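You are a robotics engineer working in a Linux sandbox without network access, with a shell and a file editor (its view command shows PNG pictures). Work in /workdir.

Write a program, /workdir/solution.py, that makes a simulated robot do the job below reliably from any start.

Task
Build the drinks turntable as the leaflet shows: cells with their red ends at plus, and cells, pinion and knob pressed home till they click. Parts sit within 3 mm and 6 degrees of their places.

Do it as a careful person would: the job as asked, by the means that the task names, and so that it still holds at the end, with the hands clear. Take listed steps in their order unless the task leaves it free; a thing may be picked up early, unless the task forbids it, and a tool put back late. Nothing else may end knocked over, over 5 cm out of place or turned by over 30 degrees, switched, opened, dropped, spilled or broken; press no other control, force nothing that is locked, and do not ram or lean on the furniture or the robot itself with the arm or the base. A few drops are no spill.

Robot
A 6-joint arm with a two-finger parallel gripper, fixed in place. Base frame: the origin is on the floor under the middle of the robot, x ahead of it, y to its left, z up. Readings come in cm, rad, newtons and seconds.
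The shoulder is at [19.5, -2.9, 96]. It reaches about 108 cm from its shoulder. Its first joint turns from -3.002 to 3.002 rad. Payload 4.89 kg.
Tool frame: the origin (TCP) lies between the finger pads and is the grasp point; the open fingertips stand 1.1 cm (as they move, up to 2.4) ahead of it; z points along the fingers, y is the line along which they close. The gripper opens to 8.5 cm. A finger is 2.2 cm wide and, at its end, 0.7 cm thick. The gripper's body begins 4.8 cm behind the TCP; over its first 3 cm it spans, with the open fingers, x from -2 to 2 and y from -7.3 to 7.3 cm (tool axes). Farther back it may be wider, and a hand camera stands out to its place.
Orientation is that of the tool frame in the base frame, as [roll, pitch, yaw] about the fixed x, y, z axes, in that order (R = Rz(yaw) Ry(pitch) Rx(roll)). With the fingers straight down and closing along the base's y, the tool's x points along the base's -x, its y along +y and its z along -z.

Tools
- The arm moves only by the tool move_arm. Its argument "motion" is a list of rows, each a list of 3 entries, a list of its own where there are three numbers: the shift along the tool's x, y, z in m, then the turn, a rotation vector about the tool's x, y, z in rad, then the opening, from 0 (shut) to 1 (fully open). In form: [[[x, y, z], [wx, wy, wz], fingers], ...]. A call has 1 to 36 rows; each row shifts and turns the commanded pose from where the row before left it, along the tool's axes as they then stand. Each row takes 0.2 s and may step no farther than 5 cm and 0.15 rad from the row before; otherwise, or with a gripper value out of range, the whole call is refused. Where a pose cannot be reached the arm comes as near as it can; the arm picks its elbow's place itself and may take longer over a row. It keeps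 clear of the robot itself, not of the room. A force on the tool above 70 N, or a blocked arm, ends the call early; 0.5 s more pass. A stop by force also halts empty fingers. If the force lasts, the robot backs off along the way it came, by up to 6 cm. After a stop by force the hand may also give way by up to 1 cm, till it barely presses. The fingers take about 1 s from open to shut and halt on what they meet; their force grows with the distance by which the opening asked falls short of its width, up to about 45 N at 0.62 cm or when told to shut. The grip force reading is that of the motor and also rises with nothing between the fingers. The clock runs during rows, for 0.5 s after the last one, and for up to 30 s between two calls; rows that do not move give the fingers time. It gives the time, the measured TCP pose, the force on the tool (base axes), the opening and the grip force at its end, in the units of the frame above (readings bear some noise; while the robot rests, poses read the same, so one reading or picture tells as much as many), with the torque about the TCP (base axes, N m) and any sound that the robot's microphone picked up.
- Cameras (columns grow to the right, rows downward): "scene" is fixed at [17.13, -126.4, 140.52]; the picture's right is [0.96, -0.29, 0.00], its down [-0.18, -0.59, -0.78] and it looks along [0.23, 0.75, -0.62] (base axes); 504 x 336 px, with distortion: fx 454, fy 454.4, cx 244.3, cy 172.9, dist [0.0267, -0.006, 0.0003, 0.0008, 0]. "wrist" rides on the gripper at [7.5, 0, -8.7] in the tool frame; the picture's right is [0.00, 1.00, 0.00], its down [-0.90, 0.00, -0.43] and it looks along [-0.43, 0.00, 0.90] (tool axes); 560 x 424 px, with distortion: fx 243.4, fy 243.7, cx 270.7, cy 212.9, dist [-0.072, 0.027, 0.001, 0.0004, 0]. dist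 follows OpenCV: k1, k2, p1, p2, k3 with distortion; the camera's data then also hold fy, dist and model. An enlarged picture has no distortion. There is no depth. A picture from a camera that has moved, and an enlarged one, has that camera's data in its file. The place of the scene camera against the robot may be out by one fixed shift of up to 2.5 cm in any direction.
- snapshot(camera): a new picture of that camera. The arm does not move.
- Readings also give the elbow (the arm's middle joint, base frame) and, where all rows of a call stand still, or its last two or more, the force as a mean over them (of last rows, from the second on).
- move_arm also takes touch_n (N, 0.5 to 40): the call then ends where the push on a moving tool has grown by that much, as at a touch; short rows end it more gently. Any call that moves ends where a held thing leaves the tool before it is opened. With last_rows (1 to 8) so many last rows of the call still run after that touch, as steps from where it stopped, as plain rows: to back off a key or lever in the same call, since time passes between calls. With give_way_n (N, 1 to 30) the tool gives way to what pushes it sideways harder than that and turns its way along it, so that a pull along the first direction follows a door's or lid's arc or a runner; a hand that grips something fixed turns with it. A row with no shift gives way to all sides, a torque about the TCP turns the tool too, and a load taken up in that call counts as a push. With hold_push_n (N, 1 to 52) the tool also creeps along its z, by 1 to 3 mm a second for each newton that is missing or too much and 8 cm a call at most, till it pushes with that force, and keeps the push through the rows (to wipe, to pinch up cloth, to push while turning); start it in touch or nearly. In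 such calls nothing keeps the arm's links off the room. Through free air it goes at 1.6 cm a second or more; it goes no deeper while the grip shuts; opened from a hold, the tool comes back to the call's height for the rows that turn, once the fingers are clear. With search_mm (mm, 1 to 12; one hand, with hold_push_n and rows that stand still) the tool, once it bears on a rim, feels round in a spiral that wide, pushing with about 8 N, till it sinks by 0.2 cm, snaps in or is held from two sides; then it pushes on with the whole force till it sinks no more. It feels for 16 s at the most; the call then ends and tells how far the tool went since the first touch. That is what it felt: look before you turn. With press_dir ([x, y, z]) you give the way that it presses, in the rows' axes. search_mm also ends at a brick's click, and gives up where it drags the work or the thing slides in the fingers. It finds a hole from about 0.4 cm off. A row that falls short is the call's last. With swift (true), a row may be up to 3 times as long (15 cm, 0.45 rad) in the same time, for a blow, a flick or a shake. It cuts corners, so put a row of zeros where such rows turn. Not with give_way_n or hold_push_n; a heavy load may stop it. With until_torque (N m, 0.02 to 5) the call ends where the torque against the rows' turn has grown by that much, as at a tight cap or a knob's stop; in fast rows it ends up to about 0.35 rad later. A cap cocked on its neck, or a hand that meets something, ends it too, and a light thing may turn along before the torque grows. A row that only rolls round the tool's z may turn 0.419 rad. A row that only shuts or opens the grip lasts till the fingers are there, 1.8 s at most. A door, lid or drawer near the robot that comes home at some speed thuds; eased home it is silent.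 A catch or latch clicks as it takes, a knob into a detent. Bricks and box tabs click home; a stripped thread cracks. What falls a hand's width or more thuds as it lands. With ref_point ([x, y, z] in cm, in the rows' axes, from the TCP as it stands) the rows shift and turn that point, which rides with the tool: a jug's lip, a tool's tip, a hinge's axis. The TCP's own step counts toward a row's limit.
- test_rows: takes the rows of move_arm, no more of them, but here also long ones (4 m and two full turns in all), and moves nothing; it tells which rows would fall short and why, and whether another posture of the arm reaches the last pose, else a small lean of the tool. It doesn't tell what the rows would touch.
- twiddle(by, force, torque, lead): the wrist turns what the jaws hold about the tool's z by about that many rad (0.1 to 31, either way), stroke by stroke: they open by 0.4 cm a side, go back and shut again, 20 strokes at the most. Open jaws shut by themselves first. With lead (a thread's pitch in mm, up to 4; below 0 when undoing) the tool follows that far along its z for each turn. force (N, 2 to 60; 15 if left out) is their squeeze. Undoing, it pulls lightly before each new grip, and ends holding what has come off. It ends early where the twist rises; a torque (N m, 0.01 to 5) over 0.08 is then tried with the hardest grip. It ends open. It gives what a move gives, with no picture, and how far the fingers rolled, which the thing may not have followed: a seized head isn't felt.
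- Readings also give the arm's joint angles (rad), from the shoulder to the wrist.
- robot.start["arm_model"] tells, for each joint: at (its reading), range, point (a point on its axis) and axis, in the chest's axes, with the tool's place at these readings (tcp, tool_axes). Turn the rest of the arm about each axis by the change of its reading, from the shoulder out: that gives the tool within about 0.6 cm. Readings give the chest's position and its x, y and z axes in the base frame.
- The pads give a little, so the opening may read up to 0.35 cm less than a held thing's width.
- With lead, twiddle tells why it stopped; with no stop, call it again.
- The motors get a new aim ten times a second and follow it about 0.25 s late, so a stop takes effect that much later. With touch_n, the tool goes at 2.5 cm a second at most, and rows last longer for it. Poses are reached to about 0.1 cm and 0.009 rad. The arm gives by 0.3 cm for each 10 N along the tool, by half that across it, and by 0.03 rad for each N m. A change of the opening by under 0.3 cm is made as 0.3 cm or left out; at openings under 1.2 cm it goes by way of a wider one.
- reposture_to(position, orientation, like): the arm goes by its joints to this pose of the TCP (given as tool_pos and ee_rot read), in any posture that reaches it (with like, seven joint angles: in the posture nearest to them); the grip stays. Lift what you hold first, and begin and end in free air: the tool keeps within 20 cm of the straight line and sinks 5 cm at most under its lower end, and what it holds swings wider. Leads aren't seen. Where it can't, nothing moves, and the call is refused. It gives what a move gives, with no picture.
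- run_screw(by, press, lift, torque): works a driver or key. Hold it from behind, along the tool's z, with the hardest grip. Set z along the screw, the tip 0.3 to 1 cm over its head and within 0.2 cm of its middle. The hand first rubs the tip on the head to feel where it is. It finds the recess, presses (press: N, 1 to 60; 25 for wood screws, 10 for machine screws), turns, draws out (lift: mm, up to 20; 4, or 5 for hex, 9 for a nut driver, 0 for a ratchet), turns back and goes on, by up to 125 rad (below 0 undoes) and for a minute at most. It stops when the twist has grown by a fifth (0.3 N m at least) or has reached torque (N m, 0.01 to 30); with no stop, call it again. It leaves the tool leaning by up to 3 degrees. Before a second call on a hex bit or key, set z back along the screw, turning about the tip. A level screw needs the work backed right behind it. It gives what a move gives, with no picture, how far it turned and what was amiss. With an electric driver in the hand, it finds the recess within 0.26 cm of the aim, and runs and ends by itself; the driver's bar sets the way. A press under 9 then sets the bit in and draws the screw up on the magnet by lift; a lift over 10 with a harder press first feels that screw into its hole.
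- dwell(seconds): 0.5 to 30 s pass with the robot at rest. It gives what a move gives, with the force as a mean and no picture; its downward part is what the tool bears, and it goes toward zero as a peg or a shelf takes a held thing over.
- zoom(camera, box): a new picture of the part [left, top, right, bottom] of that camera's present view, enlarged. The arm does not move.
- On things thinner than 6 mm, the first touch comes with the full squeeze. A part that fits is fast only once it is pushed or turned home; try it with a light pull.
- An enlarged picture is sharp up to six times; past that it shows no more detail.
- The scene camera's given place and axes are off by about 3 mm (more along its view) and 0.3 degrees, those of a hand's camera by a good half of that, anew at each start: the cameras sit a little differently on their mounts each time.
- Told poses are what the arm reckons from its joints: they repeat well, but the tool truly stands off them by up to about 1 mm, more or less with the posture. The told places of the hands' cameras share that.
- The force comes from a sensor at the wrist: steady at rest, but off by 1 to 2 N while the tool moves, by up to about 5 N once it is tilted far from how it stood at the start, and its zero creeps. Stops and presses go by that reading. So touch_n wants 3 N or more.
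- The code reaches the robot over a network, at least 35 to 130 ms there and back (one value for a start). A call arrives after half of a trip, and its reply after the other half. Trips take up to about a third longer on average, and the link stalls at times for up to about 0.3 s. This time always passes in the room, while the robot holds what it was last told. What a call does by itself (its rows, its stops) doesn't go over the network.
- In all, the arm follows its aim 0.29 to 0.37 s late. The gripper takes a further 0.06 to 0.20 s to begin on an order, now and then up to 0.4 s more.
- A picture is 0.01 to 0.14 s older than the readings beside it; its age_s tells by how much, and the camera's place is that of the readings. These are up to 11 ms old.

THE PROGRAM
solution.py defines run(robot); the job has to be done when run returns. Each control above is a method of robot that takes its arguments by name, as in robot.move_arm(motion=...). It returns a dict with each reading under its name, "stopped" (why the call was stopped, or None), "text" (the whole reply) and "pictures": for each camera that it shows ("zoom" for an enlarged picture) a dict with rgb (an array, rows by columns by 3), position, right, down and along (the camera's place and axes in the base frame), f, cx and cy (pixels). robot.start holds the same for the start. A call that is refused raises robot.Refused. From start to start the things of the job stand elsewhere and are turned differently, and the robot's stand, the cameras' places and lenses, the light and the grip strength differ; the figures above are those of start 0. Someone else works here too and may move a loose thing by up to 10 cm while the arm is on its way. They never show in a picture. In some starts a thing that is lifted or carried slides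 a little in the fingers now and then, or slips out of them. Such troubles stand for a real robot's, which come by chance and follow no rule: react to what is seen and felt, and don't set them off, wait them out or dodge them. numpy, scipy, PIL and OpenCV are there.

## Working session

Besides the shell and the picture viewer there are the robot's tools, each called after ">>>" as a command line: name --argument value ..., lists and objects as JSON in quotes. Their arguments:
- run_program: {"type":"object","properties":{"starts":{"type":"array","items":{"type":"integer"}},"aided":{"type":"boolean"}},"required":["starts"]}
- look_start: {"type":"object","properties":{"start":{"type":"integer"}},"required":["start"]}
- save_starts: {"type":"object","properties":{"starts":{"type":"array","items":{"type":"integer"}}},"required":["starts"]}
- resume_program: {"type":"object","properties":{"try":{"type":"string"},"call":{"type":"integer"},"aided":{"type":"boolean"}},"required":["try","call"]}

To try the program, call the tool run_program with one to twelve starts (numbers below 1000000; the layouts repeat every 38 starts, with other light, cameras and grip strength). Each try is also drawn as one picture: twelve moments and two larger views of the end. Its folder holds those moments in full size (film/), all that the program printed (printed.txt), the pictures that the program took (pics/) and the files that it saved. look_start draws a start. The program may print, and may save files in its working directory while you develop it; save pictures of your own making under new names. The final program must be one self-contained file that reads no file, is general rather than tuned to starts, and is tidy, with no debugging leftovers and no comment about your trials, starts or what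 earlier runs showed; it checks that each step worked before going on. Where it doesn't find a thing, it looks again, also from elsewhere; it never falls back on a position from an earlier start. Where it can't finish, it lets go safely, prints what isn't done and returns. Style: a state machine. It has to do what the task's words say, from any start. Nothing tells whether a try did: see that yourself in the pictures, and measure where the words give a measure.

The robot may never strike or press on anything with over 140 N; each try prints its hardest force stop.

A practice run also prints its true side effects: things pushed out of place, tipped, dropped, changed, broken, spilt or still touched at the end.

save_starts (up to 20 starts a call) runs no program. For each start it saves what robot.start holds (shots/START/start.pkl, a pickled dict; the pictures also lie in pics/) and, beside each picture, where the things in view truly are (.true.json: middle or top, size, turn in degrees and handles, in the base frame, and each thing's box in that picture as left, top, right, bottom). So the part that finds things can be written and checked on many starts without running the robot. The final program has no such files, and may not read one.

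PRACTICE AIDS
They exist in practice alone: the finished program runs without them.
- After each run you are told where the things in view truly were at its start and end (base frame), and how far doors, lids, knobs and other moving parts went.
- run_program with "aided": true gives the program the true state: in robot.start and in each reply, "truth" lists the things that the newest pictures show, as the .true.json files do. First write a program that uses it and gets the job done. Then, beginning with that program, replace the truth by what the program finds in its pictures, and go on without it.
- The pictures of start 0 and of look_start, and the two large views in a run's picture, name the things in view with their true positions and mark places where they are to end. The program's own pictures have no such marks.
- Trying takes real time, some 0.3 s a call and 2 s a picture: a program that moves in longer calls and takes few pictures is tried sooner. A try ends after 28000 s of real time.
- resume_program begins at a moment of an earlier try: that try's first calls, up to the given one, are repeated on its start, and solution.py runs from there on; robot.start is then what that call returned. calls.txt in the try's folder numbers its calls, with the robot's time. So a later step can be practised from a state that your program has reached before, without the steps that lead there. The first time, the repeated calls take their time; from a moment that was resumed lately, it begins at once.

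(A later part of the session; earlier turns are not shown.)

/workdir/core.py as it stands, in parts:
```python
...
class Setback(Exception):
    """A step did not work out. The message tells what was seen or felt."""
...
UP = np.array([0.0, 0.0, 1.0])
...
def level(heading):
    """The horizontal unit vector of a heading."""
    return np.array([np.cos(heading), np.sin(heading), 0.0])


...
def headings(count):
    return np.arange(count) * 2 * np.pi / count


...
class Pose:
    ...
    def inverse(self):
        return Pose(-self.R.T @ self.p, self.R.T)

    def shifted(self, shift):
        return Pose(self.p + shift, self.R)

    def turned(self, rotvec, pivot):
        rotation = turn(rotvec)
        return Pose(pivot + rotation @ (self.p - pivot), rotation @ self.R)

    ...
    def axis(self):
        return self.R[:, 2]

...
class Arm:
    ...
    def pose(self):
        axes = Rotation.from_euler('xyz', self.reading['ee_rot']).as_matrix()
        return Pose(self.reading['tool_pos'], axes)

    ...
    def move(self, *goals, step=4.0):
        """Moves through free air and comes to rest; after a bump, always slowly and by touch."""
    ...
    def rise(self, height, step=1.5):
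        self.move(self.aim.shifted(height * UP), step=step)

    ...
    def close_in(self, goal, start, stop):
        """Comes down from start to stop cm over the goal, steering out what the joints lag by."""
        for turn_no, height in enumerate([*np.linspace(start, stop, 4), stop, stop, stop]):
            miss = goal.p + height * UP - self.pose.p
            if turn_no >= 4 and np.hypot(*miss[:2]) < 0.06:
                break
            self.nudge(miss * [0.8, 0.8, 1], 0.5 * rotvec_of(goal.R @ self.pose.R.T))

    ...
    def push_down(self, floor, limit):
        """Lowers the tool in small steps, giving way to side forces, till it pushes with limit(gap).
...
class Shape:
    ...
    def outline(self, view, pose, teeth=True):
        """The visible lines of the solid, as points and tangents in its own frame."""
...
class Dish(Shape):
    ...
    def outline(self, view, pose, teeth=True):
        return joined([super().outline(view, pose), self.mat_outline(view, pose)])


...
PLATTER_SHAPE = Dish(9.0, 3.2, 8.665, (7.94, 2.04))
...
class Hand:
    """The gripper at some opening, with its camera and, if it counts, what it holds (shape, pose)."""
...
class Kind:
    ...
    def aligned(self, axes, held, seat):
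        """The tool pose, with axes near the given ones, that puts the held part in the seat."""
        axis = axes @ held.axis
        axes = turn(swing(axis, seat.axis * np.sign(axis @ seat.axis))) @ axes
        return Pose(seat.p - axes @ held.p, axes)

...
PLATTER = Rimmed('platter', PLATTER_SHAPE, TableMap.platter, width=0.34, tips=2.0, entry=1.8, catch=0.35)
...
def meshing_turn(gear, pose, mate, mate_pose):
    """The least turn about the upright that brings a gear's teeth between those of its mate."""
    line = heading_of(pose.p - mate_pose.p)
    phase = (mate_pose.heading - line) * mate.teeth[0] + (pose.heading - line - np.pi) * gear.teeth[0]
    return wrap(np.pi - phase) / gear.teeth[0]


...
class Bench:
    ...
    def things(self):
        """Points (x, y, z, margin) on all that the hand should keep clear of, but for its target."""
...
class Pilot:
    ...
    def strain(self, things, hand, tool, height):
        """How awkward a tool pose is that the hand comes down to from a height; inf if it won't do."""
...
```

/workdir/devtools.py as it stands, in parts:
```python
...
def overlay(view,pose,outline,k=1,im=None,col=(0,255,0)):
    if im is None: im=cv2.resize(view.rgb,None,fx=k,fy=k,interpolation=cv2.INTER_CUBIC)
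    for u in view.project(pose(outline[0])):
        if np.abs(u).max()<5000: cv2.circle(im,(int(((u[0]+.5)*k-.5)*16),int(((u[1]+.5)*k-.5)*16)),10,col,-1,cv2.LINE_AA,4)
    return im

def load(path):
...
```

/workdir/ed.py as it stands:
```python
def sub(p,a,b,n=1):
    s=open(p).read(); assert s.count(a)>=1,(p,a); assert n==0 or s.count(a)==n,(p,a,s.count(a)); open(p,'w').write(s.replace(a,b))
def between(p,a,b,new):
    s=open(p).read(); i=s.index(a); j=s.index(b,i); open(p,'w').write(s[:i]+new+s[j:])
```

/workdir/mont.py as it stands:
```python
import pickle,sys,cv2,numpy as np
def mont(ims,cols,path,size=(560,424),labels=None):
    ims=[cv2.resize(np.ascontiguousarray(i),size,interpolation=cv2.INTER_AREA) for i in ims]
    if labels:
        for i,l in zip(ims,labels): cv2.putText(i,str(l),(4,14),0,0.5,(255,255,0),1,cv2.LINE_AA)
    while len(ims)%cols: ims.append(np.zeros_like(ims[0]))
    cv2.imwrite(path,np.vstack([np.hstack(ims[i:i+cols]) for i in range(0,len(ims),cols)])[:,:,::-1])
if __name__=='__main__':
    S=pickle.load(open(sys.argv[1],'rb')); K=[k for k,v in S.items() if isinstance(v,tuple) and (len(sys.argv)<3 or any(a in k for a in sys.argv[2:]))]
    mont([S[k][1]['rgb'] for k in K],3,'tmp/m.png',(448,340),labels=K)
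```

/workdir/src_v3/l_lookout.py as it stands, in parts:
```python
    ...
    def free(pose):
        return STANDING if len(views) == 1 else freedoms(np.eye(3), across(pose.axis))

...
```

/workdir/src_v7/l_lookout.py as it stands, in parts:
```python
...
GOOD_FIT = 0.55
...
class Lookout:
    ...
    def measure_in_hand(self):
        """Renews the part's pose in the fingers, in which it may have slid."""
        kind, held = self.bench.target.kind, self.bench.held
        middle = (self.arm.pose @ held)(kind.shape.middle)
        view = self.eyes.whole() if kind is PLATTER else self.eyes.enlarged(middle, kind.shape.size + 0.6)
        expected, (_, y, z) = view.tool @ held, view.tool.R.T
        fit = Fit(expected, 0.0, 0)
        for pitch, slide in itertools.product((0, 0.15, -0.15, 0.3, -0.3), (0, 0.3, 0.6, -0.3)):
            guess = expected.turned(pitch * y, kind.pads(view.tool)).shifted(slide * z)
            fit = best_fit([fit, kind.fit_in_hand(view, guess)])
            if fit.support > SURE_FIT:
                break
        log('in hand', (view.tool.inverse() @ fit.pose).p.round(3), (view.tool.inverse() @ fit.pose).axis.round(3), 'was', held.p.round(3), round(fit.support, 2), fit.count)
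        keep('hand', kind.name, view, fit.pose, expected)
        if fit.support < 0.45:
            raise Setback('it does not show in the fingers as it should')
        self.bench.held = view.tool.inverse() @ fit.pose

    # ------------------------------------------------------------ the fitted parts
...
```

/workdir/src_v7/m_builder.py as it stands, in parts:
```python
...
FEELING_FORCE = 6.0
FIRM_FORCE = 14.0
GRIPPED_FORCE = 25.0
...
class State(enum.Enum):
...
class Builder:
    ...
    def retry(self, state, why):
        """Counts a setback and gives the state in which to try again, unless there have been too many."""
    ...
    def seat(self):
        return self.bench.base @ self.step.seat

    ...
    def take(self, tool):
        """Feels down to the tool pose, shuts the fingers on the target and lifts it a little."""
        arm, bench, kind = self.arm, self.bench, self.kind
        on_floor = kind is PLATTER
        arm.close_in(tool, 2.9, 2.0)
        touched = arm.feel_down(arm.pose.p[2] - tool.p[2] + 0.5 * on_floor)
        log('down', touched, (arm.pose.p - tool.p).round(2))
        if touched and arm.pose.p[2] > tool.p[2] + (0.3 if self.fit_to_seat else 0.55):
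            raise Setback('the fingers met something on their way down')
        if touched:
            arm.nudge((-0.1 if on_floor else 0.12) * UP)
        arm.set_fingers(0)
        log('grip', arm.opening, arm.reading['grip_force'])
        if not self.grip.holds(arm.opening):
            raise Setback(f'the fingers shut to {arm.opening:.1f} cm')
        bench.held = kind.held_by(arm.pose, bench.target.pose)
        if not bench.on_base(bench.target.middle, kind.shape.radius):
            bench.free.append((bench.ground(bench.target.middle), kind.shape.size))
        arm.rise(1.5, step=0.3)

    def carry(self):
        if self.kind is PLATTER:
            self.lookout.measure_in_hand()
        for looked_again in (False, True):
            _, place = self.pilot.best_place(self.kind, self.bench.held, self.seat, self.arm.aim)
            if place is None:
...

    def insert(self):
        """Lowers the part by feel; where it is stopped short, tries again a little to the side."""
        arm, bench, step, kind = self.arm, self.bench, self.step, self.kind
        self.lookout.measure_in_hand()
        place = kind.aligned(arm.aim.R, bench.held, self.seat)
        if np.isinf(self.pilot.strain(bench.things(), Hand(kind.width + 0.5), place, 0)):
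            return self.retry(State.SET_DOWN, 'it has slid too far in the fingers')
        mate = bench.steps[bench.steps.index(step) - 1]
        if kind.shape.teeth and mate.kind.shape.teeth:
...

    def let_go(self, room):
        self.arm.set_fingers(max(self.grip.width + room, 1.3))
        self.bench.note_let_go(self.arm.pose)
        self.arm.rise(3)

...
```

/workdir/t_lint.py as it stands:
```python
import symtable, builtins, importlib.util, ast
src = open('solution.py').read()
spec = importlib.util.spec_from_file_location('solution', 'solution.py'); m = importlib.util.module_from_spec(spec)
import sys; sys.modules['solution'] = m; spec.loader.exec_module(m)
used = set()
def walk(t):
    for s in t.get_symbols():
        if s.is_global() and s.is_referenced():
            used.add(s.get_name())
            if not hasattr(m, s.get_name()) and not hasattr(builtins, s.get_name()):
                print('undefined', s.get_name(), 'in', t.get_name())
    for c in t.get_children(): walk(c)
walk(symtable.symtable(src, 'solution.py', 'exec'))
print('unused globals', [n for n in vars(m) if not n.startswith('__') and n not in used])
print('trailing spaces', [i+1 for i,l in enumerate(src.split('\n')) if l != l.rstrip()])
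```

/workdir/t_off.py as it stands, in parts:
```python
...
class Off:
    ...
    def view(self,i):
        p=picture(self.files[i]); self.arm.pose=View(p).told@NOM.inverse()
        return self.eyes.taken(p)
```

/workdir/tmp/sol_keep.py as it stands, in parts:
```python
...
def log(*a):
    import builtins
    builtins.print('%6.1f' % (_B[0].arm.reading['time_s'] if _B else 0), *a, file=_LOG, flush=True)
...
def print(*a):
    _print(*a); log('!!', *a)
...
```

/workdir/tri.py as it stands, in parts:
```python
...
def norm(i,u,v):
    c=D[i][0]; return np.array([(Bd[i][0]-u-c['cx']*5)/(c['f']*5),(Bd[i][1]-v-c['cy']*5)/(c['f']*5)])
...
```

```bash
cd /workdir && python3 - <<'P'
from ed import *
p='src/m_builder.py'
sub(p,'''        """Feels down to the tool pose, shuts the fingers on the target and lifts it a little."""''','''        """Feels down to the tool pose, shuts the fingers on the target and lifts it till it hangs free."""''')
sub(p,'''        arm.rise(1.5, step=0.3)

    def carry(self):
        if self.kind is PLATTER:
            self.lookout.measure_in_hand()
        for''','''        arm.rise(1.5, step=0.3)
        if kind is PLATTER:
            arm.rise(kind.shape.radius - 1.5, step=0.8)
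            self.lookout.measure_in_hand()

    def carry(self):
        for''')
between(p,'    def insert(self):','    def let_go(self','''    def line_up(self):
        """Holds the part just over its seat, and sets it right again for as long as it shifts in the fingers.

        Gives the tool pose that would seat it, or None where the hand has no room or reach for that.
        """
        arm, bench, kind = self.arm, self.bench, self.kind
        mate = bench.steps[bench.steps.index(self.step) - 1]
        for _ in range(4):
            shifted_by = self.lookout.measure_in_hand()
            place = kind.aligned(arm.aim.R, bench.held, self.seat)
            if np.isinf(self.pilot.strain(bench.things(), Hand(kind.width + 0.5), place, 0)):
                return None
            if kind.shape.teeth and mate.kind.shape.teeth:
                spin = meshing_turn(kind.shape, place @ bench.held, mate.kind.shape, bench.base @ mate.seen)
                place = place.turned(spin * UP, self.seat.p)
            arm.move(place.shifted((kind.entry + 0.9) * UP), step=1)
            if shifted_by < 0.15:
                break
        return place

    def insert(self):
        """Lowers the part by feel; where it is stopped short, tries again a little to the side."""
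        arm, step, kind = self.arm, self.step, self.kind
        clicks = arm.clicks

        def limit(gap):
            if gap > kind.catch or not kind.clicks:
                return FEELING_FORCE
            return FIRM_FORCE if arm.clicks > clicks else GRIPPED_FORCE

        for number, shift in enumerate([np.zeros(3)] + [0.13 * level(heading) for heading in headings(5)]):
            place = self.line_up()
            if place is None:
                return self.retry(State.SET_DOWN, 'it has slid too far in the fingers')
            spin = 0.05 * number if kind.shape.teeth else 0
            arm.close_in(place.turned(spin * UP, self.seat.p).shifted(shift), kind.entry + 0.75, kind.entry + 0.15)
            log('entry', (arm.pose.p - place.p).round(2), place.axis.round(2))
            gap = arm.push_down(place.p[2], limit)
            log('inserted' if gap < kind.catch else '!! blocked', round(gap, 2), arm.clicks > clicks)
            if gap < kind.catch:
                step.clicked = arm.clicks > clicks
                self.let_go(0.8)
                return State.PRESS if kind.clicks and not step.clicked else State.CHECK
            arm.rise(kind.entry + 0.9 - gap, step=0.4)
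        raise Setback(f'it stops {gap:.1f} cm above its seat')

''')
p='src/l_lookout.py'
sub(p,'''        """Renews the part's pose in the fingers, in which it may have slid."""''','''        """Renews the part's pose in the fingers, in which it may have slid. Gives how far it has."""''')
sub(p,'''        if fit.support < 0.45:
            raise Setback('it does not show in the fingers as it should')
        self.bench.held = view.tool.inverse() @ fit.pose
''','''        if fit.support < GOOD_FIT:
            raise Setback('it does not show in the fingers as it should')
        self.bench.held = view.tool.inverse() @ fit.pose
        return np.linalg.norm(fit.pose.p - expected.p)
''')
P
sh mk.sh; python3 t_lint.py | grep -v "in top"; cat summ.py
```

```text
unused globals ['run', '_time']
trailing spaces []
import sys,glob,re,numpy as np
num=lambda s:np.array([float(x) for x in re.findall(r'-?\d+\.?\d*(?:e[-+]\d+)?',s)])
for d in sorted(glob.glob(f'runs/{sys.argv[1]}_start*'),key=lambda d:int(d.split('start')[1])):
    try: L=open(d+'/log.txt').read().splitlines()
    except OSError: print('==',d,'no log'); continue
    out=[]; kind=''
    for l in L:
        w=l.split()
        if len(w)<2: continue
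        if w[1]=='identify': kind=w[2]
        if '!!' in l and 'is built' not in l: out.append(l.strip())
        if w[1]=='in':
            br=re.findall(r'\[(.*?)\]',l); p,a,was=map(num,br[:3]); sup=float(w[-2])
            if np.linalg.norm(p-was)>(0.55 if kind=='platter' else 0.25) or sup<0.62 or sorted(abs(a))[1]>(0.11 if kind=='platter' else 0.12): out.append(f'{w[0]} {kind} hand d={(p-was).round(2)} ax={a} sup={sup}')
        if w[1]=='seated':
            m=re.search(r'miss (\S+) tilt (\S+) (\S+)',l)
            if float(m[1])>0.22 or float(m[2])>3.5 or float(m[3])<0.78: out.append(l.strip())
        if w[1]=='confirm' and (float(w[-2])<0.76 or np.abs(num(re.findall(r'\[(.*?)\]',l)[0])).max()>0.17): out.append(kind+' '+l.strip())
        if w[1]=='hover':
            m=re.findall(r'\] (\d\.\d+)',l)
            if float(m[-1])<0.68 or float(m[0])<0.6: out.append(kind+' '+l.strip())
        if w[1]=='grasp' and float(w[2])>2.6: out.append(kind+' '+l.strip())
        if w[1]=='calibrated' and float(w[-1])>0.6: out.append(l.strip())
        if w[1] in('pressed','set'): out.append(l.strip())
        if w[1]=='marks' and float(w[2])<0.75: out.append(l.strip())
        if w[1]=='slanted' and float(w[-1])<0.4: out.append(l.strip())
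    print('==',d.split('/')[1], L[-1].strip()[:70])
    for o in out[:int(sys.argv[2]) if len(sys.argv)>2 else 14]: print('   ',o[:150])
```

>>> run_program --starts '[107,110,43,52]'

```text
start 107: the program ran to its end; ended at 761 s after 557 calls; force stops 0; side effects: none; picture: runs/042_start107/film.png
truly, at the start (base frame, cm): turntable base middle [57.2, -59.0, 76.4], turned -85.0 degrees; large gear middle [36.2, -34.7, 75.2], turned -105.0 degrees; blue gear middle [40.6, -53.7, 75.0], turned -151.0 degrees; orange roller middle [47.1, -44.2, 75.5], turned -176.0 degrees; orange roller middle [52.5, -43.8, 75.5], turned 4.0 degrees; orange roller middle [58.2, -43.3, 75.5], turned -176.0 degrees; orange roller middle [63.8, -42.9, 75.5], turned -176.0 degrees; turntable platter middle [59.1, -86.0, 75.6], turned -177.0 degrees; brass pinion middle [37.7, -65.1, 75.0], turned -59.0 degrees; speed knob middle [35.9, -75.7, 75.0], turned -83.0 degrees; battery cell middle [46.6, -36.5, 75.2], turned 46.0 degrees; battery cell middle [54.7, -32.0, 75.1], turned 94.0 degrees
truly, at the end (base frame, cm): turntable base middle [57.2, -59.0, 76.4], turned -85.0 degrees; turntable platter middle [59.6, -58.8, 79.4], turned -177.0 degrees; speed knob middle [47.8, -59.8, 77.8], turned -113.0 degrees; leaflet middle [82.1, -63.4, 87.3], turned -90.0 degrees; parts board middle [55.3, -39.5, 74.3], turned -85.0 degrees
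truly, parts that move: carton inner wall turns from 90 (shut) to 0 (open) degrees: 0 at the start, 0 to 0 on the way, 0 at the end; carton wall top turns from 90 (shut) to 0 (open) degrees: 0 at the start, 0 to 0 on the way, 0 at the end; carton front wall turns from 90 (shut) to 0 (open) degrees: -0 at the start, -0 to -0 on the way, -0 at the end; carton right front ear turns from 90 (shut) to 0 (open) degrees: 0 at the start, 0 to 0 on the way, 0 at the end; carton left front ear turns from 90 (shut) to 0 (open) degrees: 0 at the start, 0 to 0 on the way, 0 at the end
The turntable is built.

start 110: the program ran to its end; ended at 862 s after 664 calls; force stops 0; side effects: none; picture: runs/042_start110/film.png
truly, at the start (base frame, cm): turntable base middle [58.4, -60.3, 76.4], turned -89.0 degrees; large gear middle [35.1, -55.8, 75.2], turned 138.0 degrees; blue gear middle [36.2, -38.7, 75.0], turned 45.0 degrees; orange roller middle [46.6, -46.8, 75.5], turned -180.0 degrees; orange roller middle [52.0, -46.8, 75.5], turned 0.0 degrees; orange roller middle [57.8, -46.8, 75.5], turned -180.0 degrees; orange roller middle [63.4, -46.7, 75.5], turned -180.0 degrees; turntable platter middle [51.1, -81.3, 75.6], turned 177.0 degrees; brass pinion middle [38.1, -47.4, 75.0], turned 66.0 degrees; speed knob middle [43.0, -65.0, 75.0], turned -37.0 degrees; battery cell middle [49.5, -31.8, 74.7], turned -135.0 degrees; battery cell middle [65.2, -30.0, 74.7], turned -102.0 degrees
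truly, at the end (base frame, cm): turntable base middle [58.4, -60.3, 76.4], turned -89.0 degrees; turntable platter middle [61.1, -60.2, 79.4], turned 154.0 degrees; speed knob middle [49.0, -60.5, 77.8], turned 9.0 degrees; parts board middle [54.9, -42.8, 74.3], turned -90.0 degrees; leaflet middle [81.9, -62.5, 87.3], turned -90.0 degrees
truly, parts that move: carton inner wall turns from 90 (shut) to 0 (open) degrees: 0 at the start, 0 to 0 on the way, 0 at the end; carton wall top turns from 90 (shut) to 0 (open) degrees: 0 at the start, 0 to 0 on the way, 0 at the end; carton front wall turns from 90 (shut) to 0 (open) degrees: -0 at the start, -0 to -0 on the way, -0 at the end; carton right front ear turns from 90 (shut) to 0 (open) degrees: 0 at the start, 0 to 0 on the way, 0 at the end; carton left front ear turns from 90 (shut) to 0 (open) degrees: 0 at the start, 0 to 0 on the way, 0 at the end
platter: it is not in its seat
platter: it has to be laid down anew
platter: it has slipped out of the fingers
The turntable is built.

start 43: the program ran to its end; ended at 789 s after 549 calls; force stops 0; side effects: none; picture: runs/042_start43/film.png
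truly, at the start (base frame, cm): turntable base middle [62.2, -41.1, 76.4], turned -92.0 degrees; large gear middle [41.7, -13.9, 75.2], turned -67.0 degrees; blue gear middle [43.0, -42.5, 75.0], turned -20.0 degrees; orange roller middle [54.9, -24.2, 75.5], turned -173.0 degrees; orange roller middle [60.3, -23.5, 75.5], turned 7.0 degrees; orange roller middle [66.0, -22.8, 75.5], turned -173.0 degrees; orange roller middle [71.5, -22.1, 75.5], turned -173.0 degrees; turntable platter middle [56.9, -66.9, 75.6], turned 160.0 degrees; brass pinion middle [39.3, -33.1, 75.0], turned -5.0 degrees; speed knob middle [42.1, -59.3, 75.0], turned 162.0 degrees; battery cell middle [43.9, -21.5, 74.7], turned 104.0 degrees; battery cell middle [62.2, -14.9, 75.2], turned -149.0 degrees; carton inner wall middle [51.5, -2.9, 74.1], turned to 0.0 degrees (shut 90.0, open 0.0); carton left front ear middle [41.5, 1.4, 74.1], turned to 0.0 degrees (shut 90.0, open 0.0); carton wall top middle [51.5, -0.7, 74.1], turned to 0.0 degrees (shut 90.0, open 0.0); carton front wall middle [51.5, 1.5, 74.1], turned to -0.0 degrees (shut 90.0, open 0.0)
truly, at the end (base frame, cm): turntable base middle [62.2, -41.1, 76.4], turned -92.0 degrees; turntable platter middle [64.9, -41.2, 79.4], turned 154.0 degrees; speed knob middle [52.8, -40.8, 77.8], turned -138.0 degrees; parts board middle [62.8, -19.2, 74.3], turned -83.0 degrees; leaflet middle [86.7, -32.9, 87.3], turned -92.0 degrees
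truly, parts that move: carton inner wall turns from 90 (shut) to 0 (open) degrees: 0 at the start, 0 to 0 on the way, 0 at the end; carton left front ear turns from 90 (shut) to 0 (open) degrees: 0 at the start, 0 to 0 on the way, 0 at the end; carton wall top turns from 90 (shut) to 0 (open) degrees: 0 at the start, 0 to 0 on the way, 0 at the end; carton front wall turns from 90 (shut) to 0 (open) degrees: -0 at the start, -0 to -0 on the way, -0 at the end; carton right front ear turns from 90 (shut) to 0 (open) degrees: 0 at the start, 0 to 0 on the way, 0 at the end
The turntable is built.

start 52: the program ran to its end; ended at 763 s after 543 calls; force stops 0; side effects: none; picture: runs/042_start52/film.png
truly, at the start (base frame, cm): turntable base middle [50.3, -61.8, 76.4], turned -100.0 degrees; large gear middle [35.4, -39.8, 75.2], turned 108.0 degrees; blue gear middle [34.2, -64.2, 75.0], turned -178.0 degrees; orange roller middle [44.3, -44.4, 75.5], turned 178.0 degrees; orange roller middle [49.7, -44.5, 75.5], turned -2.0 degrees; orange roller middle [55.5, -44.7, 75.5], turned 178.0 degrees; orange roller middle [61.1, -44.8, 75.5], turned 178.0 degrees; turntable platter middle [39.3, -86.3, 75.6], turned 12.0 degrees; brass pinion middle [33.9, -49.2, 75.0], turned -13.0 degrees; speed knob middle [29.2, -70.9, 75.0], turned 34.0 degrees; battery cell middle [50.8, -40.1, 75.2], turned -11.0 degrees; battery cell middle [67.9, -33.2, 74.7], turned 13.0 degrees
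truly, at the end (base frame, cm): turntable base middle [50.3, -61.8, 76.4], turned -100.0 degrees; turntable platter middle [52.9, -62.4, 79.4], turned 11.0 degrees; speed knob middle [41.1, -60.2, 77.8], turned 94.0 degrees; parts board middle [52.9, -40.6, 74.3], turned -91.0 degrees; leaflet middle [76.2, -64.8, 87.3], turned -88.0 degrees
truly, parts that move: carton inner wall turns from 90 (shut) to 0 (open) degrees: 0 at the start, 0 to 0 on the way, 0 at the end; carton wall top turns from 90 (shut) to 0 (open) degrees: 0 at the start, 0 to 0 on the way, 0 at the end; carton front wall turns from 90 (shut) to 0 (open) degrees: -0 at the start, -0 to -0 on the way, -0 at the end; carton right front ear turns from 90 (shut) to 0 (open) degrees: 0 at the start, 0 to 0 on the way, 0 at the end
The turntable is built.
```

```bash
cd /workdir && for s in 107 110 43 52; do echo "=== $s"; awk '/identify platter/{f=1} /identify knob/{f=0} f' runs/042_start$s/log.txt | grep -v "state\|seated \(cell\|pinion\|blue\|large\|roller\)" | cut -c1-170 | head -90; done
```

```text
=== 107
 621.2 identify platter [ 59.  -86.1  75.6] 0.61 1 [ 59.04 -86.01  74.  ] 0.85 513
 624.8 marks 1.0 116 [-0.01  0.01  0.  ]
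 628.6 slanted [ 0.03 -0.01  0.  ] 0.98
 628.6 grasp 0.53 (array([ 54.6, -78.3,  78.4]), array([ 0.01, -0.03, -1.  ]), 1.34)
 638.2 hover [ 59.14 -85.98  74.01] 0.82 [ 59.05 -86.    74.01] [0. 0. 1.] 0.7
 646.4 down True [ 0.02 -0.03 -0.07]
 649.1 grip 0.21 20.7
 655.5 in hand [0.08  7.519 7.118] [-0.001  0.319 -0.948] was [1.000e-03 8.746e+00 4.658e+00] 0.82 381
 662.6 in hand [0.088 6.843 7.913] [-0.002  0.425 -0.905] was [0.08  7.519 7.118] 0.82 369
 665.1 in hand [0.082 6.635 8.125] [-0.002  0.453 -0.891] was [0.088 6.843 7.913] 0.83 368
 666.7 in hand [0.084 6.609 8.156] [-0.002  0.457 -0.89 ] was [0.082 6.635 8.125] 0.82 368
 672.8 entry [0.01 0.05 1.97] [ 0.23 -0.4  -0.89]
 685.4    gap 0.02 [-1.5 -0.5  2.4] 3
 686.5    gap -0.07 [-1.7 -0.6  4.1] 3
 687.7    gap -0.17 [-0.7  1.2  5.4] 3
 688.8    gap -0.42 [-1.6  2.   5.1] 3
 690.0 inserted -0.42 False
 700.5 seated platter [ 0.04 -0.17  0.99] miss 0.17 tilt 0.8 0.98 430
=== 110
 582.0 identify platter [ 51.1 -81.2  75.7] 0.82 1 [ 51.06 -81.28  74.13] 0.94 451
 585.4 marks 1.0 116 [-0.01  0.    0.04]
 588.4 slanted [-0.    0.02  0.  ] 0.98
 588.4 grasp 0.22 (array([ 42.2, -81.3,  78.5]), array([ 0.,  0., -1.]), 1.34)
 597.1 hover [ 51.05 -81.19  74.13] 0.85 [ 51.06 -81.26  74.13] [0. 0. 1.] 0.74
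 605.4 down True [ 0.   -0.08 -0.16]
 608.1 grip 0.36 25.3
 613.4 in hand [-0.103  8.677  4.824] [ 0.004  0.055 -0.998] was [0.023 8.727 4.558] 0.87 287
 618.6 in hand [-0.095  8.667  4.844] [ 0.005  0.059 -0.998] was [-0.103  8.677  4.824] 0.81 291
 625.4 entry [ 0.01 -0.02  1.92] [ 0.06  0.   -1.  ]
 639.0    gap -0.11 [ 0.3 -0.1  3.1] 3
 640.2    gap -0.19 [-0.3 -0.3  5.8] 3
 641.3    gap -0.23 [-1.1  1.   7.9] 3
 642.4 inserted -0.23 False
 650.5 seated platter [0.14 0.06 0.87] miss 0.30 tilt 13.7 0.47 430
 650.5 !! platter: it is not in its seat
 652.5 identify platter [ 61.1 -60.5  78.5] 0.54 1 [ 60.71 -60.44  76.75] 0.45 438
 655.4 !! odd platter (array([ 61.05, -60.38,  77.92]), array([0., 0., 1.])) 0.84 964
 655.4 grasp 0.03 (array([ 52.8, -63.4,  82.4]), array([-0., -0., -1.]), 1.34)
 662.9 hover [ 61.   -60.32  77.96] 0.7 [ 61.04 -60.41  77.96] [ 0.01  -0.011  1.   ] 0.74
 671.2 down True [ 0.01  0.03 -0.18]
 673.8 grip 0.24 24.0
 679.1 in hand [-0.303  8.513  5.191] [ 0.022  0.101 -0.995] was [-0.224  8.715  4.526] 0.81 318
 679.1 !! platter: it has to be laid down anew
 685.0 set down (array([ 42.1, -81.1,  78.4]), array([ 0.1 ,  0.02, -0.99]))
 695.0 marks 1.0 116 [-0.01 -0.13  0.02]
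 698.7 identify platter [ 50.9 -81.4  75.7] 0.75 1 [ 51.   -81.37  74.12] 0.94 446
 702.5 marks 1.0 116 [-0.01 -0.02 -0.03]
 705.6 slanted [-0.02  0.04  0.  ] 0.98
 705.6 grasp 0.22 (array([ 42.2, -81.4,  78.6]), array([ 0.,  0., -1.]), 1.34)
 714.1 hover [ 50.95 -81.28  74.12] 0.86 [ 51.   -81.37  74.12] [0. 0. 1.] 0.7
 722.3 down True [ 0.03  0.02 -0.15]
 725.0 grip 0.2 23.5
 728.6 !! platter: it has slipped out of the fingers
 737.2 identify platter [ 50.9 -81.6  75.7] 0.76 1 [ 50.94 -81.44  74.11] 0.96 443
 741.1 marks 1.0 116 [-0.01  0.02 -0.  ]
 744.1 slanted [0.03 0.01 0.  ] 0.98
 744.1 grasp 0.22 (array([ 42.1, -81.4,  78.5]), array([ 0.,  0., -1.]), 1.34)
 754.4 hover [ 50.93 -81.31  74.1 ] 0.86 [ 50.94 -81.44  74.1 ] [0. 0. 1.] 0.7
 762.5 down True [-0.05  0.02 -0.13]
 765.5 grip 0.2 23.6
 770.8 in hand [0.117 8.261 5.77 ] [ 0.004  0.165 -0.986] was [4.000e-03 8.824e+00 4.598e+00] 0.84 366
 776.0 in hand [0.122 8.054 6.15 ] [ 0.005  0.21  -0.978] was [0.117 8.261 5.77 ] 0.81 406
 778.3 in hand [0.127 8.018 6.233] [ 0.006  0.219 -0.976] was [0.122 8.054 6.15 ] 0.76 405
 785.5 entry [ 0.02 -0.01  1.92] [ 0.22  0.01 -0.98]
 799.1    gap -0.15 [-0.4  0.   3. ] 3
 800.2    gap -0.36 [-0.9  0.1  2.4] 3
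 800.2 inserted -0.36 False
 808.8 seated platter [0.13 0.06 1.04] miss 0.15 tilt 0.3 0.95 434
=== 43
 642.8 identify platter [ 56.8 -66.9  75.6] 0.76 1 [ 56.92 -66.91  74.02] 0.94 442
 646.8 marks 1.0 116 [-0.01 -0.03  0.01]
 650.8 slanted [ 0.01 -0.01  0.  ] 0.95
 650.8 grasp 0.23 (array([ 48.6, -69.9,  78.4]), array([ 0.,  0., -1.]), 1.34)
 662.2 hover [ 56.9  -66.88  74.03] 0.84 [ 56.91 -66.89  74.03] [0. 0. 1.] 0.9
 670.5 down True [ 0.04 -0.01 -0.04]
 673.4 grip 0.31 23.0
 678.8 in hand [-0.2    8.519  5.315] [-0.     0.1   -0.995] was [-0.029  8.696  4.661] 0.85 318
 684.8 in hand [-0.277  8.235  5.925] [ 0.007  0.172 -0.985] was [-0.2    8.519  5.315] 0.78 372
 687.4 in hand [-0.283  8.159  6.052] [ 0.007  0.188 -0.982] was [-0.277  8.235  5.925] 0.8 390
 696.4 entry [-0.03  0.01  1.85] [ 0.18  0.06 -0.98]
 709.9    gap -0.02 [-0.3 -0.2  2.6] 3
 711.1    gap -0.22 [-0.7 -0.2  3.5] 3
 712.4    gap -0.36 [-0.9 -0.4  3.4] 3
 713.6 inserted -0.36 False
 722.3 seated platter [0.03 0.07 1.04] miss 0.08 tilt 0.3 0.97 433
 730.6 round [ 42.  -59.2  74. ] [([76.9, -32.6], -93), ([76.6, 14.1], -90)] []
=== 52
 626.8 identify platter [ 39.4 -86.3  75.6] 0.73 1 [ 39.38 -86.32  74.08] 0.89 450
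 630.5 marks 1.0 116 [-0.01 -0.03 -0.  ]
 634.4 slanted [0.01 0.01 0.  ] 0.97
 634.4 grasp 0.21 (array([ 30.5, -86.3,  78.5]), array([ 0.,  0., -1.]), 1.34)
 645.3 hover [ 39.36 -86.31  74.08] 0.81 [ 39.37 -86.31  74.08] [0. 0. 1.] 0.84
 653.7 down True [-0.   -0.01 -0.03]
 656.5 grip 0.29 33.7
 661.9 in hand [-0.213  8.738  4.864] [-0.015  0.039 -0.999] was [-0.1    8.721  4.685] 0.84 289
 667.9 in hand [-0.198  8.724  4.87 ] [-0.015  0.045 -0.999] was [-0.213  8.738  4.864] 0.8 291
 678.8 entry [-0.01 -0.06  2.  ] [ 0.04 -0.02 -1.  ]
 693.2    gap -0.07 [0.1 0.2 4.2] 3
 694.4    gap -0.17 [-0.1  0.2  6.1] 3
 695.6 inserted -0.17 False
 703.6 seated platter [0.08 0.05 1.01] miss 0.09 tilt 0.2 0.97 433
```

```bash
cd /workdir && sed -n 1,60p devtools.py; sed -n 640,652p /dev/null; grep -n "650.5\|64[2-9]\.[0-9] " runs/042_start110/log.txt; cat src/e_shapes.py | sed -n 1,162p
```

```text
from core import *
import pickle,json
def start(i): return pickle.load(open(f'/workdir/shots/{i}/start.pkl','rb'))
def truth(i):
    T={};seen=set()
    for c in ('scene','wrist'):
        for t in json.load(open(f'/workdir/shots/{i%38}/pics/000_{c}.true.json'))['things']:
            k=(t['name'],tuple(t['centre']))
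            if k not in seen: seen.add(k); T.setdefault(t['name'],[]).append(t)
    return T
def truebase(i):
    b=truth(i)['turntable base'][0]; y=np.radians(b['yaw']); B=flat_pose(np.array(b['centre'])+2.6*level(y+np.pi/2),y); B.p[2]=76.8; return B
def overlay(view,pose,outline,k=1,im=None,col=(0,255,0)):
    if im is None: im=cv2.resize(view.rgb,None,fx=k,fy=k,interpolation=cv2.INTER_CUBIC)
    for u in view.project(pose(outline[0])):
        if np.abs(u).max()<5000: cv2.circle(im,(int(((u[0]+.5)*k-.5)*16),int(((u[1]+.5)*k-.5)*16)),10,col,-1,cv2.LINE_AA,4)
    return im

def load(path):
    def cv(x):
        if isinstance(x,tuple) and x[0]=='View':
            v=View.__new__(View); v.__dict__.update(cv(x[1])); return v
        if isinstance(x,tuple) and x[0]=='Pose': return Pose(x[1],x[2])
        if isinstance(x,dict): return {k:cv(v) for k,v in x.items()}
        if isinstance(x,list): return [cv(v) for v in x]
        return x
    return cv(pickle.load(open(path,'rb')))
from mont import mont
from PIL import Image
def pic(path):
    j=json.load(open(path+'.json')); j['rgb']=np.array(Image.open(path+'.png').convert('RGB')); return View(j)
234: 642.4 inserted -0.23 False
235: 645.3 state CHECK
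236: 650.5 seated platter [0.14 0.06 0.87] miss 0.30 tilt 13.7 0.47 430
237: 650.5 !! platter: it is not in its seat
238: 650.5 state FIND_PART
# ---------------------------------------------------------------- the loose parts' shapes


class Shape:
    """A solid turned about its z axis.

    profile: (radius, z) from bottom to top. lines: the circles that show as lines on it.
    teeth: their count, root radius, tip radius and height, for a gear.
    """

    def __init__(self, profile, lines, teeth=None, spacing=0.1):
        self.profile = np.array(profile, float)
        self.lines = lines
        self.teeth = teeth
        self.spacing = spacing
        self.radius = teeth[2] if teeth else self.profile[:, 0].max()
        self.bottom, self.top = self.profile[0, 1], self.profile[-1, 1]
        self.middle = np.array([0, 0, (self.bottom + self.top) / 2])
        self.size = float(np.hypot(self.radius, (self.top - self.bottom) / 2))

    def points(self):
        """Points on the solid's surface."""
        spacing = 4 * self.spacing
        corners = np.insert(self.profile, 1, 0, axis=1)
        rings = np.vstack([polygon_outline(corners, spacing)[0], corners])
        rims = [(self.radius, 0, self.teeth[3])] if self.teeth else []
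        return np.vstack([circle_outline(r, z, spacing)[0] for r, _, z in [*rings, *rims]])

    def hides(self, points, eye):
        """Which of the points the solid hides from the eye; all in its own frame."""
        steps = np.geomspace(0.05, 2 * self.size, 28)[:, None, None]
        way = points + steps * unit(eye - points)
        heights = self.profile[:, 1] + 1e-4 * np.arange(len(self.profile))
        radius = np.interp(way[..., 2], heights, self.profile[:, 0], left=0, right=0)
        within = (way[..., 2] > self.bottom + 0.01) & (way[..., 2] < self.top - 0.01)
        return np.any(within & (np.hypot(way[..., 0], way[..., 1]) < radius - 0.012), axis=0)

    def silhouette(self, eye):
        """The lines along which the solid's surface turns away from the eye."""
        a, b = self.profile[:-1], self.profile[1:]
        normals = unit((b - a)[:, ::-1] * [1, -1])
        far, heading = np.hypot(*eye[:2]), heading_of(eye)
        pieces = []
        for (r0, z0), (r1, z1), (out, up) in zip(a, b, normals):
            toothed = self.teeth and z1 <= self.teeth[3]
            cosine = (out * r0 - up * (eye[2] - z0)) / max(out * far, 1e-6)
            if abs(cosine) < 1 and np.hypot(r1 - r0, z1 - z0) > 0.3 and not toothed:
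                for side in (1, -1):
                    radial = level(heading + side * np.arccos(cosine))
                    pieces.append(polygon_outline([r0 * radial + z0 * UP, r1 * radial + z1 * UP], self.spacing))
        for (r, z), before, after in zip(b[:-1], normals[:-1], normals[1:]):
            if (r, z) not in self.lines and not (self.teeth and z <= self.teeth[3]):
                points, tangents = circle_outline(r, z, self.spacing)
                reach = np.column_stack([points[:, :2] @ eye[:2] / r - r, np.full(len(points), eye[2] - z)])
                edge = (reach @ before) * (reach @ after) < 0
                pieces.append((points[edge], tangents[edge]))
        return pieces

    def teeth_outline(self):
        """The teeth's edges on the gear's upper face, and their tips on its lower face."""
        count, root, tip, height = self.teeth
        next_root = turn(2 * np.pi / count * UP) @ [root, -0.075, height]
        tooth = [polygon_outline([[root, -0.075, height], [tip, -0.04, height], [tip, 0.04, height],
                                  [root, 0.075, height], next_root], 1.0),
                 polygon_outline([[tip, -0.04, 0], [tip, 0.04, 0]], 1.0)]
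        points, tangents = joined(tooth)
        turns = [turn(heading * UP) for heading in headings(count)]
        return joined((points @ t.T, tangents @ t.T) for t in turns)

    def outline(self, view, pose, teeth=True):
        """The visible lines of the solid, as points and tangents in its own frame."""
        eye = pose.inverse()(view.camera.p)
        pieces = self.silhouette(eye) + [circle_outline(r, z, self.spacing) for r, z in self.lines]
        if self.teeth and teeth:
            points, tangents = self.teeth_outline
            facing = np.sum(unit(points[:, :2]) * unit(eye - points)[:, :2], axis=1)
            shown = (points[:, 2] > 0) | (facing > 0.25)
            if eye[2] < 0:
                points = points * [1, 1, -1] + self.teeth[3] * UP
            pieces.append((points[shown], tangents[shown]))
        points, tangents = joined(pieces)
        shown = ~self.hides(points, eye)
        return points[shown], tangents[shown]

    def plain_outline(self, view, pose):
        return self.outline(view, pose, teeth=False)


class Dish(Shape):
    """A flat cylinder with a thin rim round a sunken mat."""

    def __init__(self, radius, height, inner, mat):
        super().__init__([(0, 0), (radius, 0), (radius, height), (0, height)],
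                         [(radius, height), (inner, height)], spacing=0.3)
        self.inner, self.mat = inner, mat
        x, y, z = self.points.T
        z[(z > mat[1]) & (np.hypot(x, y) < inner)] = mat[1]

    def mat_outline(self, view, pose):
        eye = pose.inverse()(view.camera.p)
        points, tangents = circle_outline(*self.mat, self.spacing)
        at_rim = points + (eye - points) * (self.top - self.mat[1]) / max(eye[2] - self.mat[1], 0.1)
        shown = np.hypot(at_rim[:, 0], at_rim[:, 1]) < self.inner - 0.1
        return points[shown], tangents[shown]

    def outline(self, view, pose, teeth=True):
        return joined([super().outline(view, pose), self.mat_outline(view, pose)])


def gear_shape(count, hub, height, bore):
    root, tip, face, bevel = 0.05 * count - 0.1, 0.05 * count + 0.088, 0.8, 0.15
    top = [(hub, height - bevel), (hub - bevel, height)]
    return Shape([(0, 0), (root, 0), (root, face), (hub, face), *top, (0, height)],
                 [*top, (bore, height), (hub, face), (bore, 0)], (count, root, tip, face))


PINION_SHAPE = gear_shape(22, 0.70, 2.0, 0.28)
BLUE_SHAPE = gear_shape(28, 0.75, 2.0, 0.33)
LARGE_SHAPE = gear_shape(42, 1.00, 2.5, 0.435)
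KNOB_SHAPE = Shape([(0, 0), (1.18, 0), (1.2, 0.03), (1.2, 1.85), (1.189, 1.907), (1.156, 1.956),
                    (1.107, 1.989), (1.05, 2.0), (0, 2.0)], [(0.32, 0)])
CELL_SHAPE = Shape([(0, -2.51), (0.66, -2.51), (0.727, -2.44), (0.727, 2.35), (0.7, 2.385), (0.25, 2.385),
                    (0.25, 2.52), (0, 2.52)], [(0.727, 0.93), (0.25, 2.52)])
ROLLER_SHAPE = Shape([(0, -1.3), (0.3, -1.3), (0.3, -0.65), (0.95, -0.65), (1.05, -0.55), (1.05, 0.55),
                      (0.95, 0.65), (0.3, 0.65), (0.3, 1.3), (0, 1.3)], [])
PLATTER_SHAPE = Dish(9.0, 3.2, 8.665, (7.94, 2.04))


def fit_shape(views, shape, pose, free, slack):
    """Fits a shape that lies within about slack cm of the pose."""
    scale = views[-1].scale_at(pose.p)
    tight = max(1.0, scale * (0.015 if len(views) == 1 else 0.04))
    fine = max(3, 1.5 * tight)
    coarse = [r for r in slack * scale * np.array([1, 0.6, 0.35]) if r > fine] + [fine]
    pose = fit_outline(views, shape.plain_outline, pose, free, coarse).pose
    if shape.teeth:
        pose = best_tooth_phase(views[-1], shape, pose)
        free = np.vstack([free, freedoms(turns=[pose.axis])])
    return fit_outline(views, shape.outline, pose, free, [fine] * 3 + [max(2, 1.3 * tight)], tight)


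def refit_shape(views, shape, fit, free):
    """A fit or, where it has caught on the wrong edges, a better one from starts round about it."""
    start = fit.pose
    for heading in headings(6):
        if fit.count and fit.support < 0.8:
            fit = best_fit([fit, fit_shape(views, shape, start.shifted(0.17 * level(heading)), free, 0.15)])
    return fit


def best_tooth_phase(view, shape, pose):
    def score(turned):
        _, pixels, normals = drawn(view, turned, *shape.outline(view, turned))
        if len(pixels) == 0:
            return 0
        strength = edge_strengths(view, pixels, normals, 1.5)[0].max(axis=1)
        return np.mean(strength / (strength + 3 * EDGE_CONTRAST))

    pitch = 2 * np.pi / shape.teeth[0]
    return max((Pose(pose.p, pose.R @ turn(k * pitch * UP)) for k in np.arange(-0.5, 0.5, 1 / 12)), key=score)
```

```bash
cd /workdir && cat > t_tmp2.py <<'P'
from devtools import *
import core; core.log=core.keep=lambda *a:None
K=load('runs/042_start110/save.pkl')
ims=[]
for k in K:
    if k[0]=='seated' and k[1]=='platter':
        v=k[2][0]; pose,seat=k[3],k[4]
        im=overlay(v,pose,PLATTER_SHAPE.outline(v,pose),2); ims.append(im)
        ims.append(overlay(v,seat,PLATTER_SHAPE.outline(v,seat),2,col=(255,0,0)))
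        print(v.camera.p.round(2),pose.p.round(2),pose.axis.round(3))
mont(ims,2,'tmp/m.png',(700,700))
P
python3 t_tmp2.py
```

```text
[-2.51 -1.41 31.25] [0.14 0.06 0.87] [-0.236 -0.005  0.972]
[-2.52 -1.49 31.26] [0.13 0.06 1.04] [-0.003  0.004  1.   ]
```

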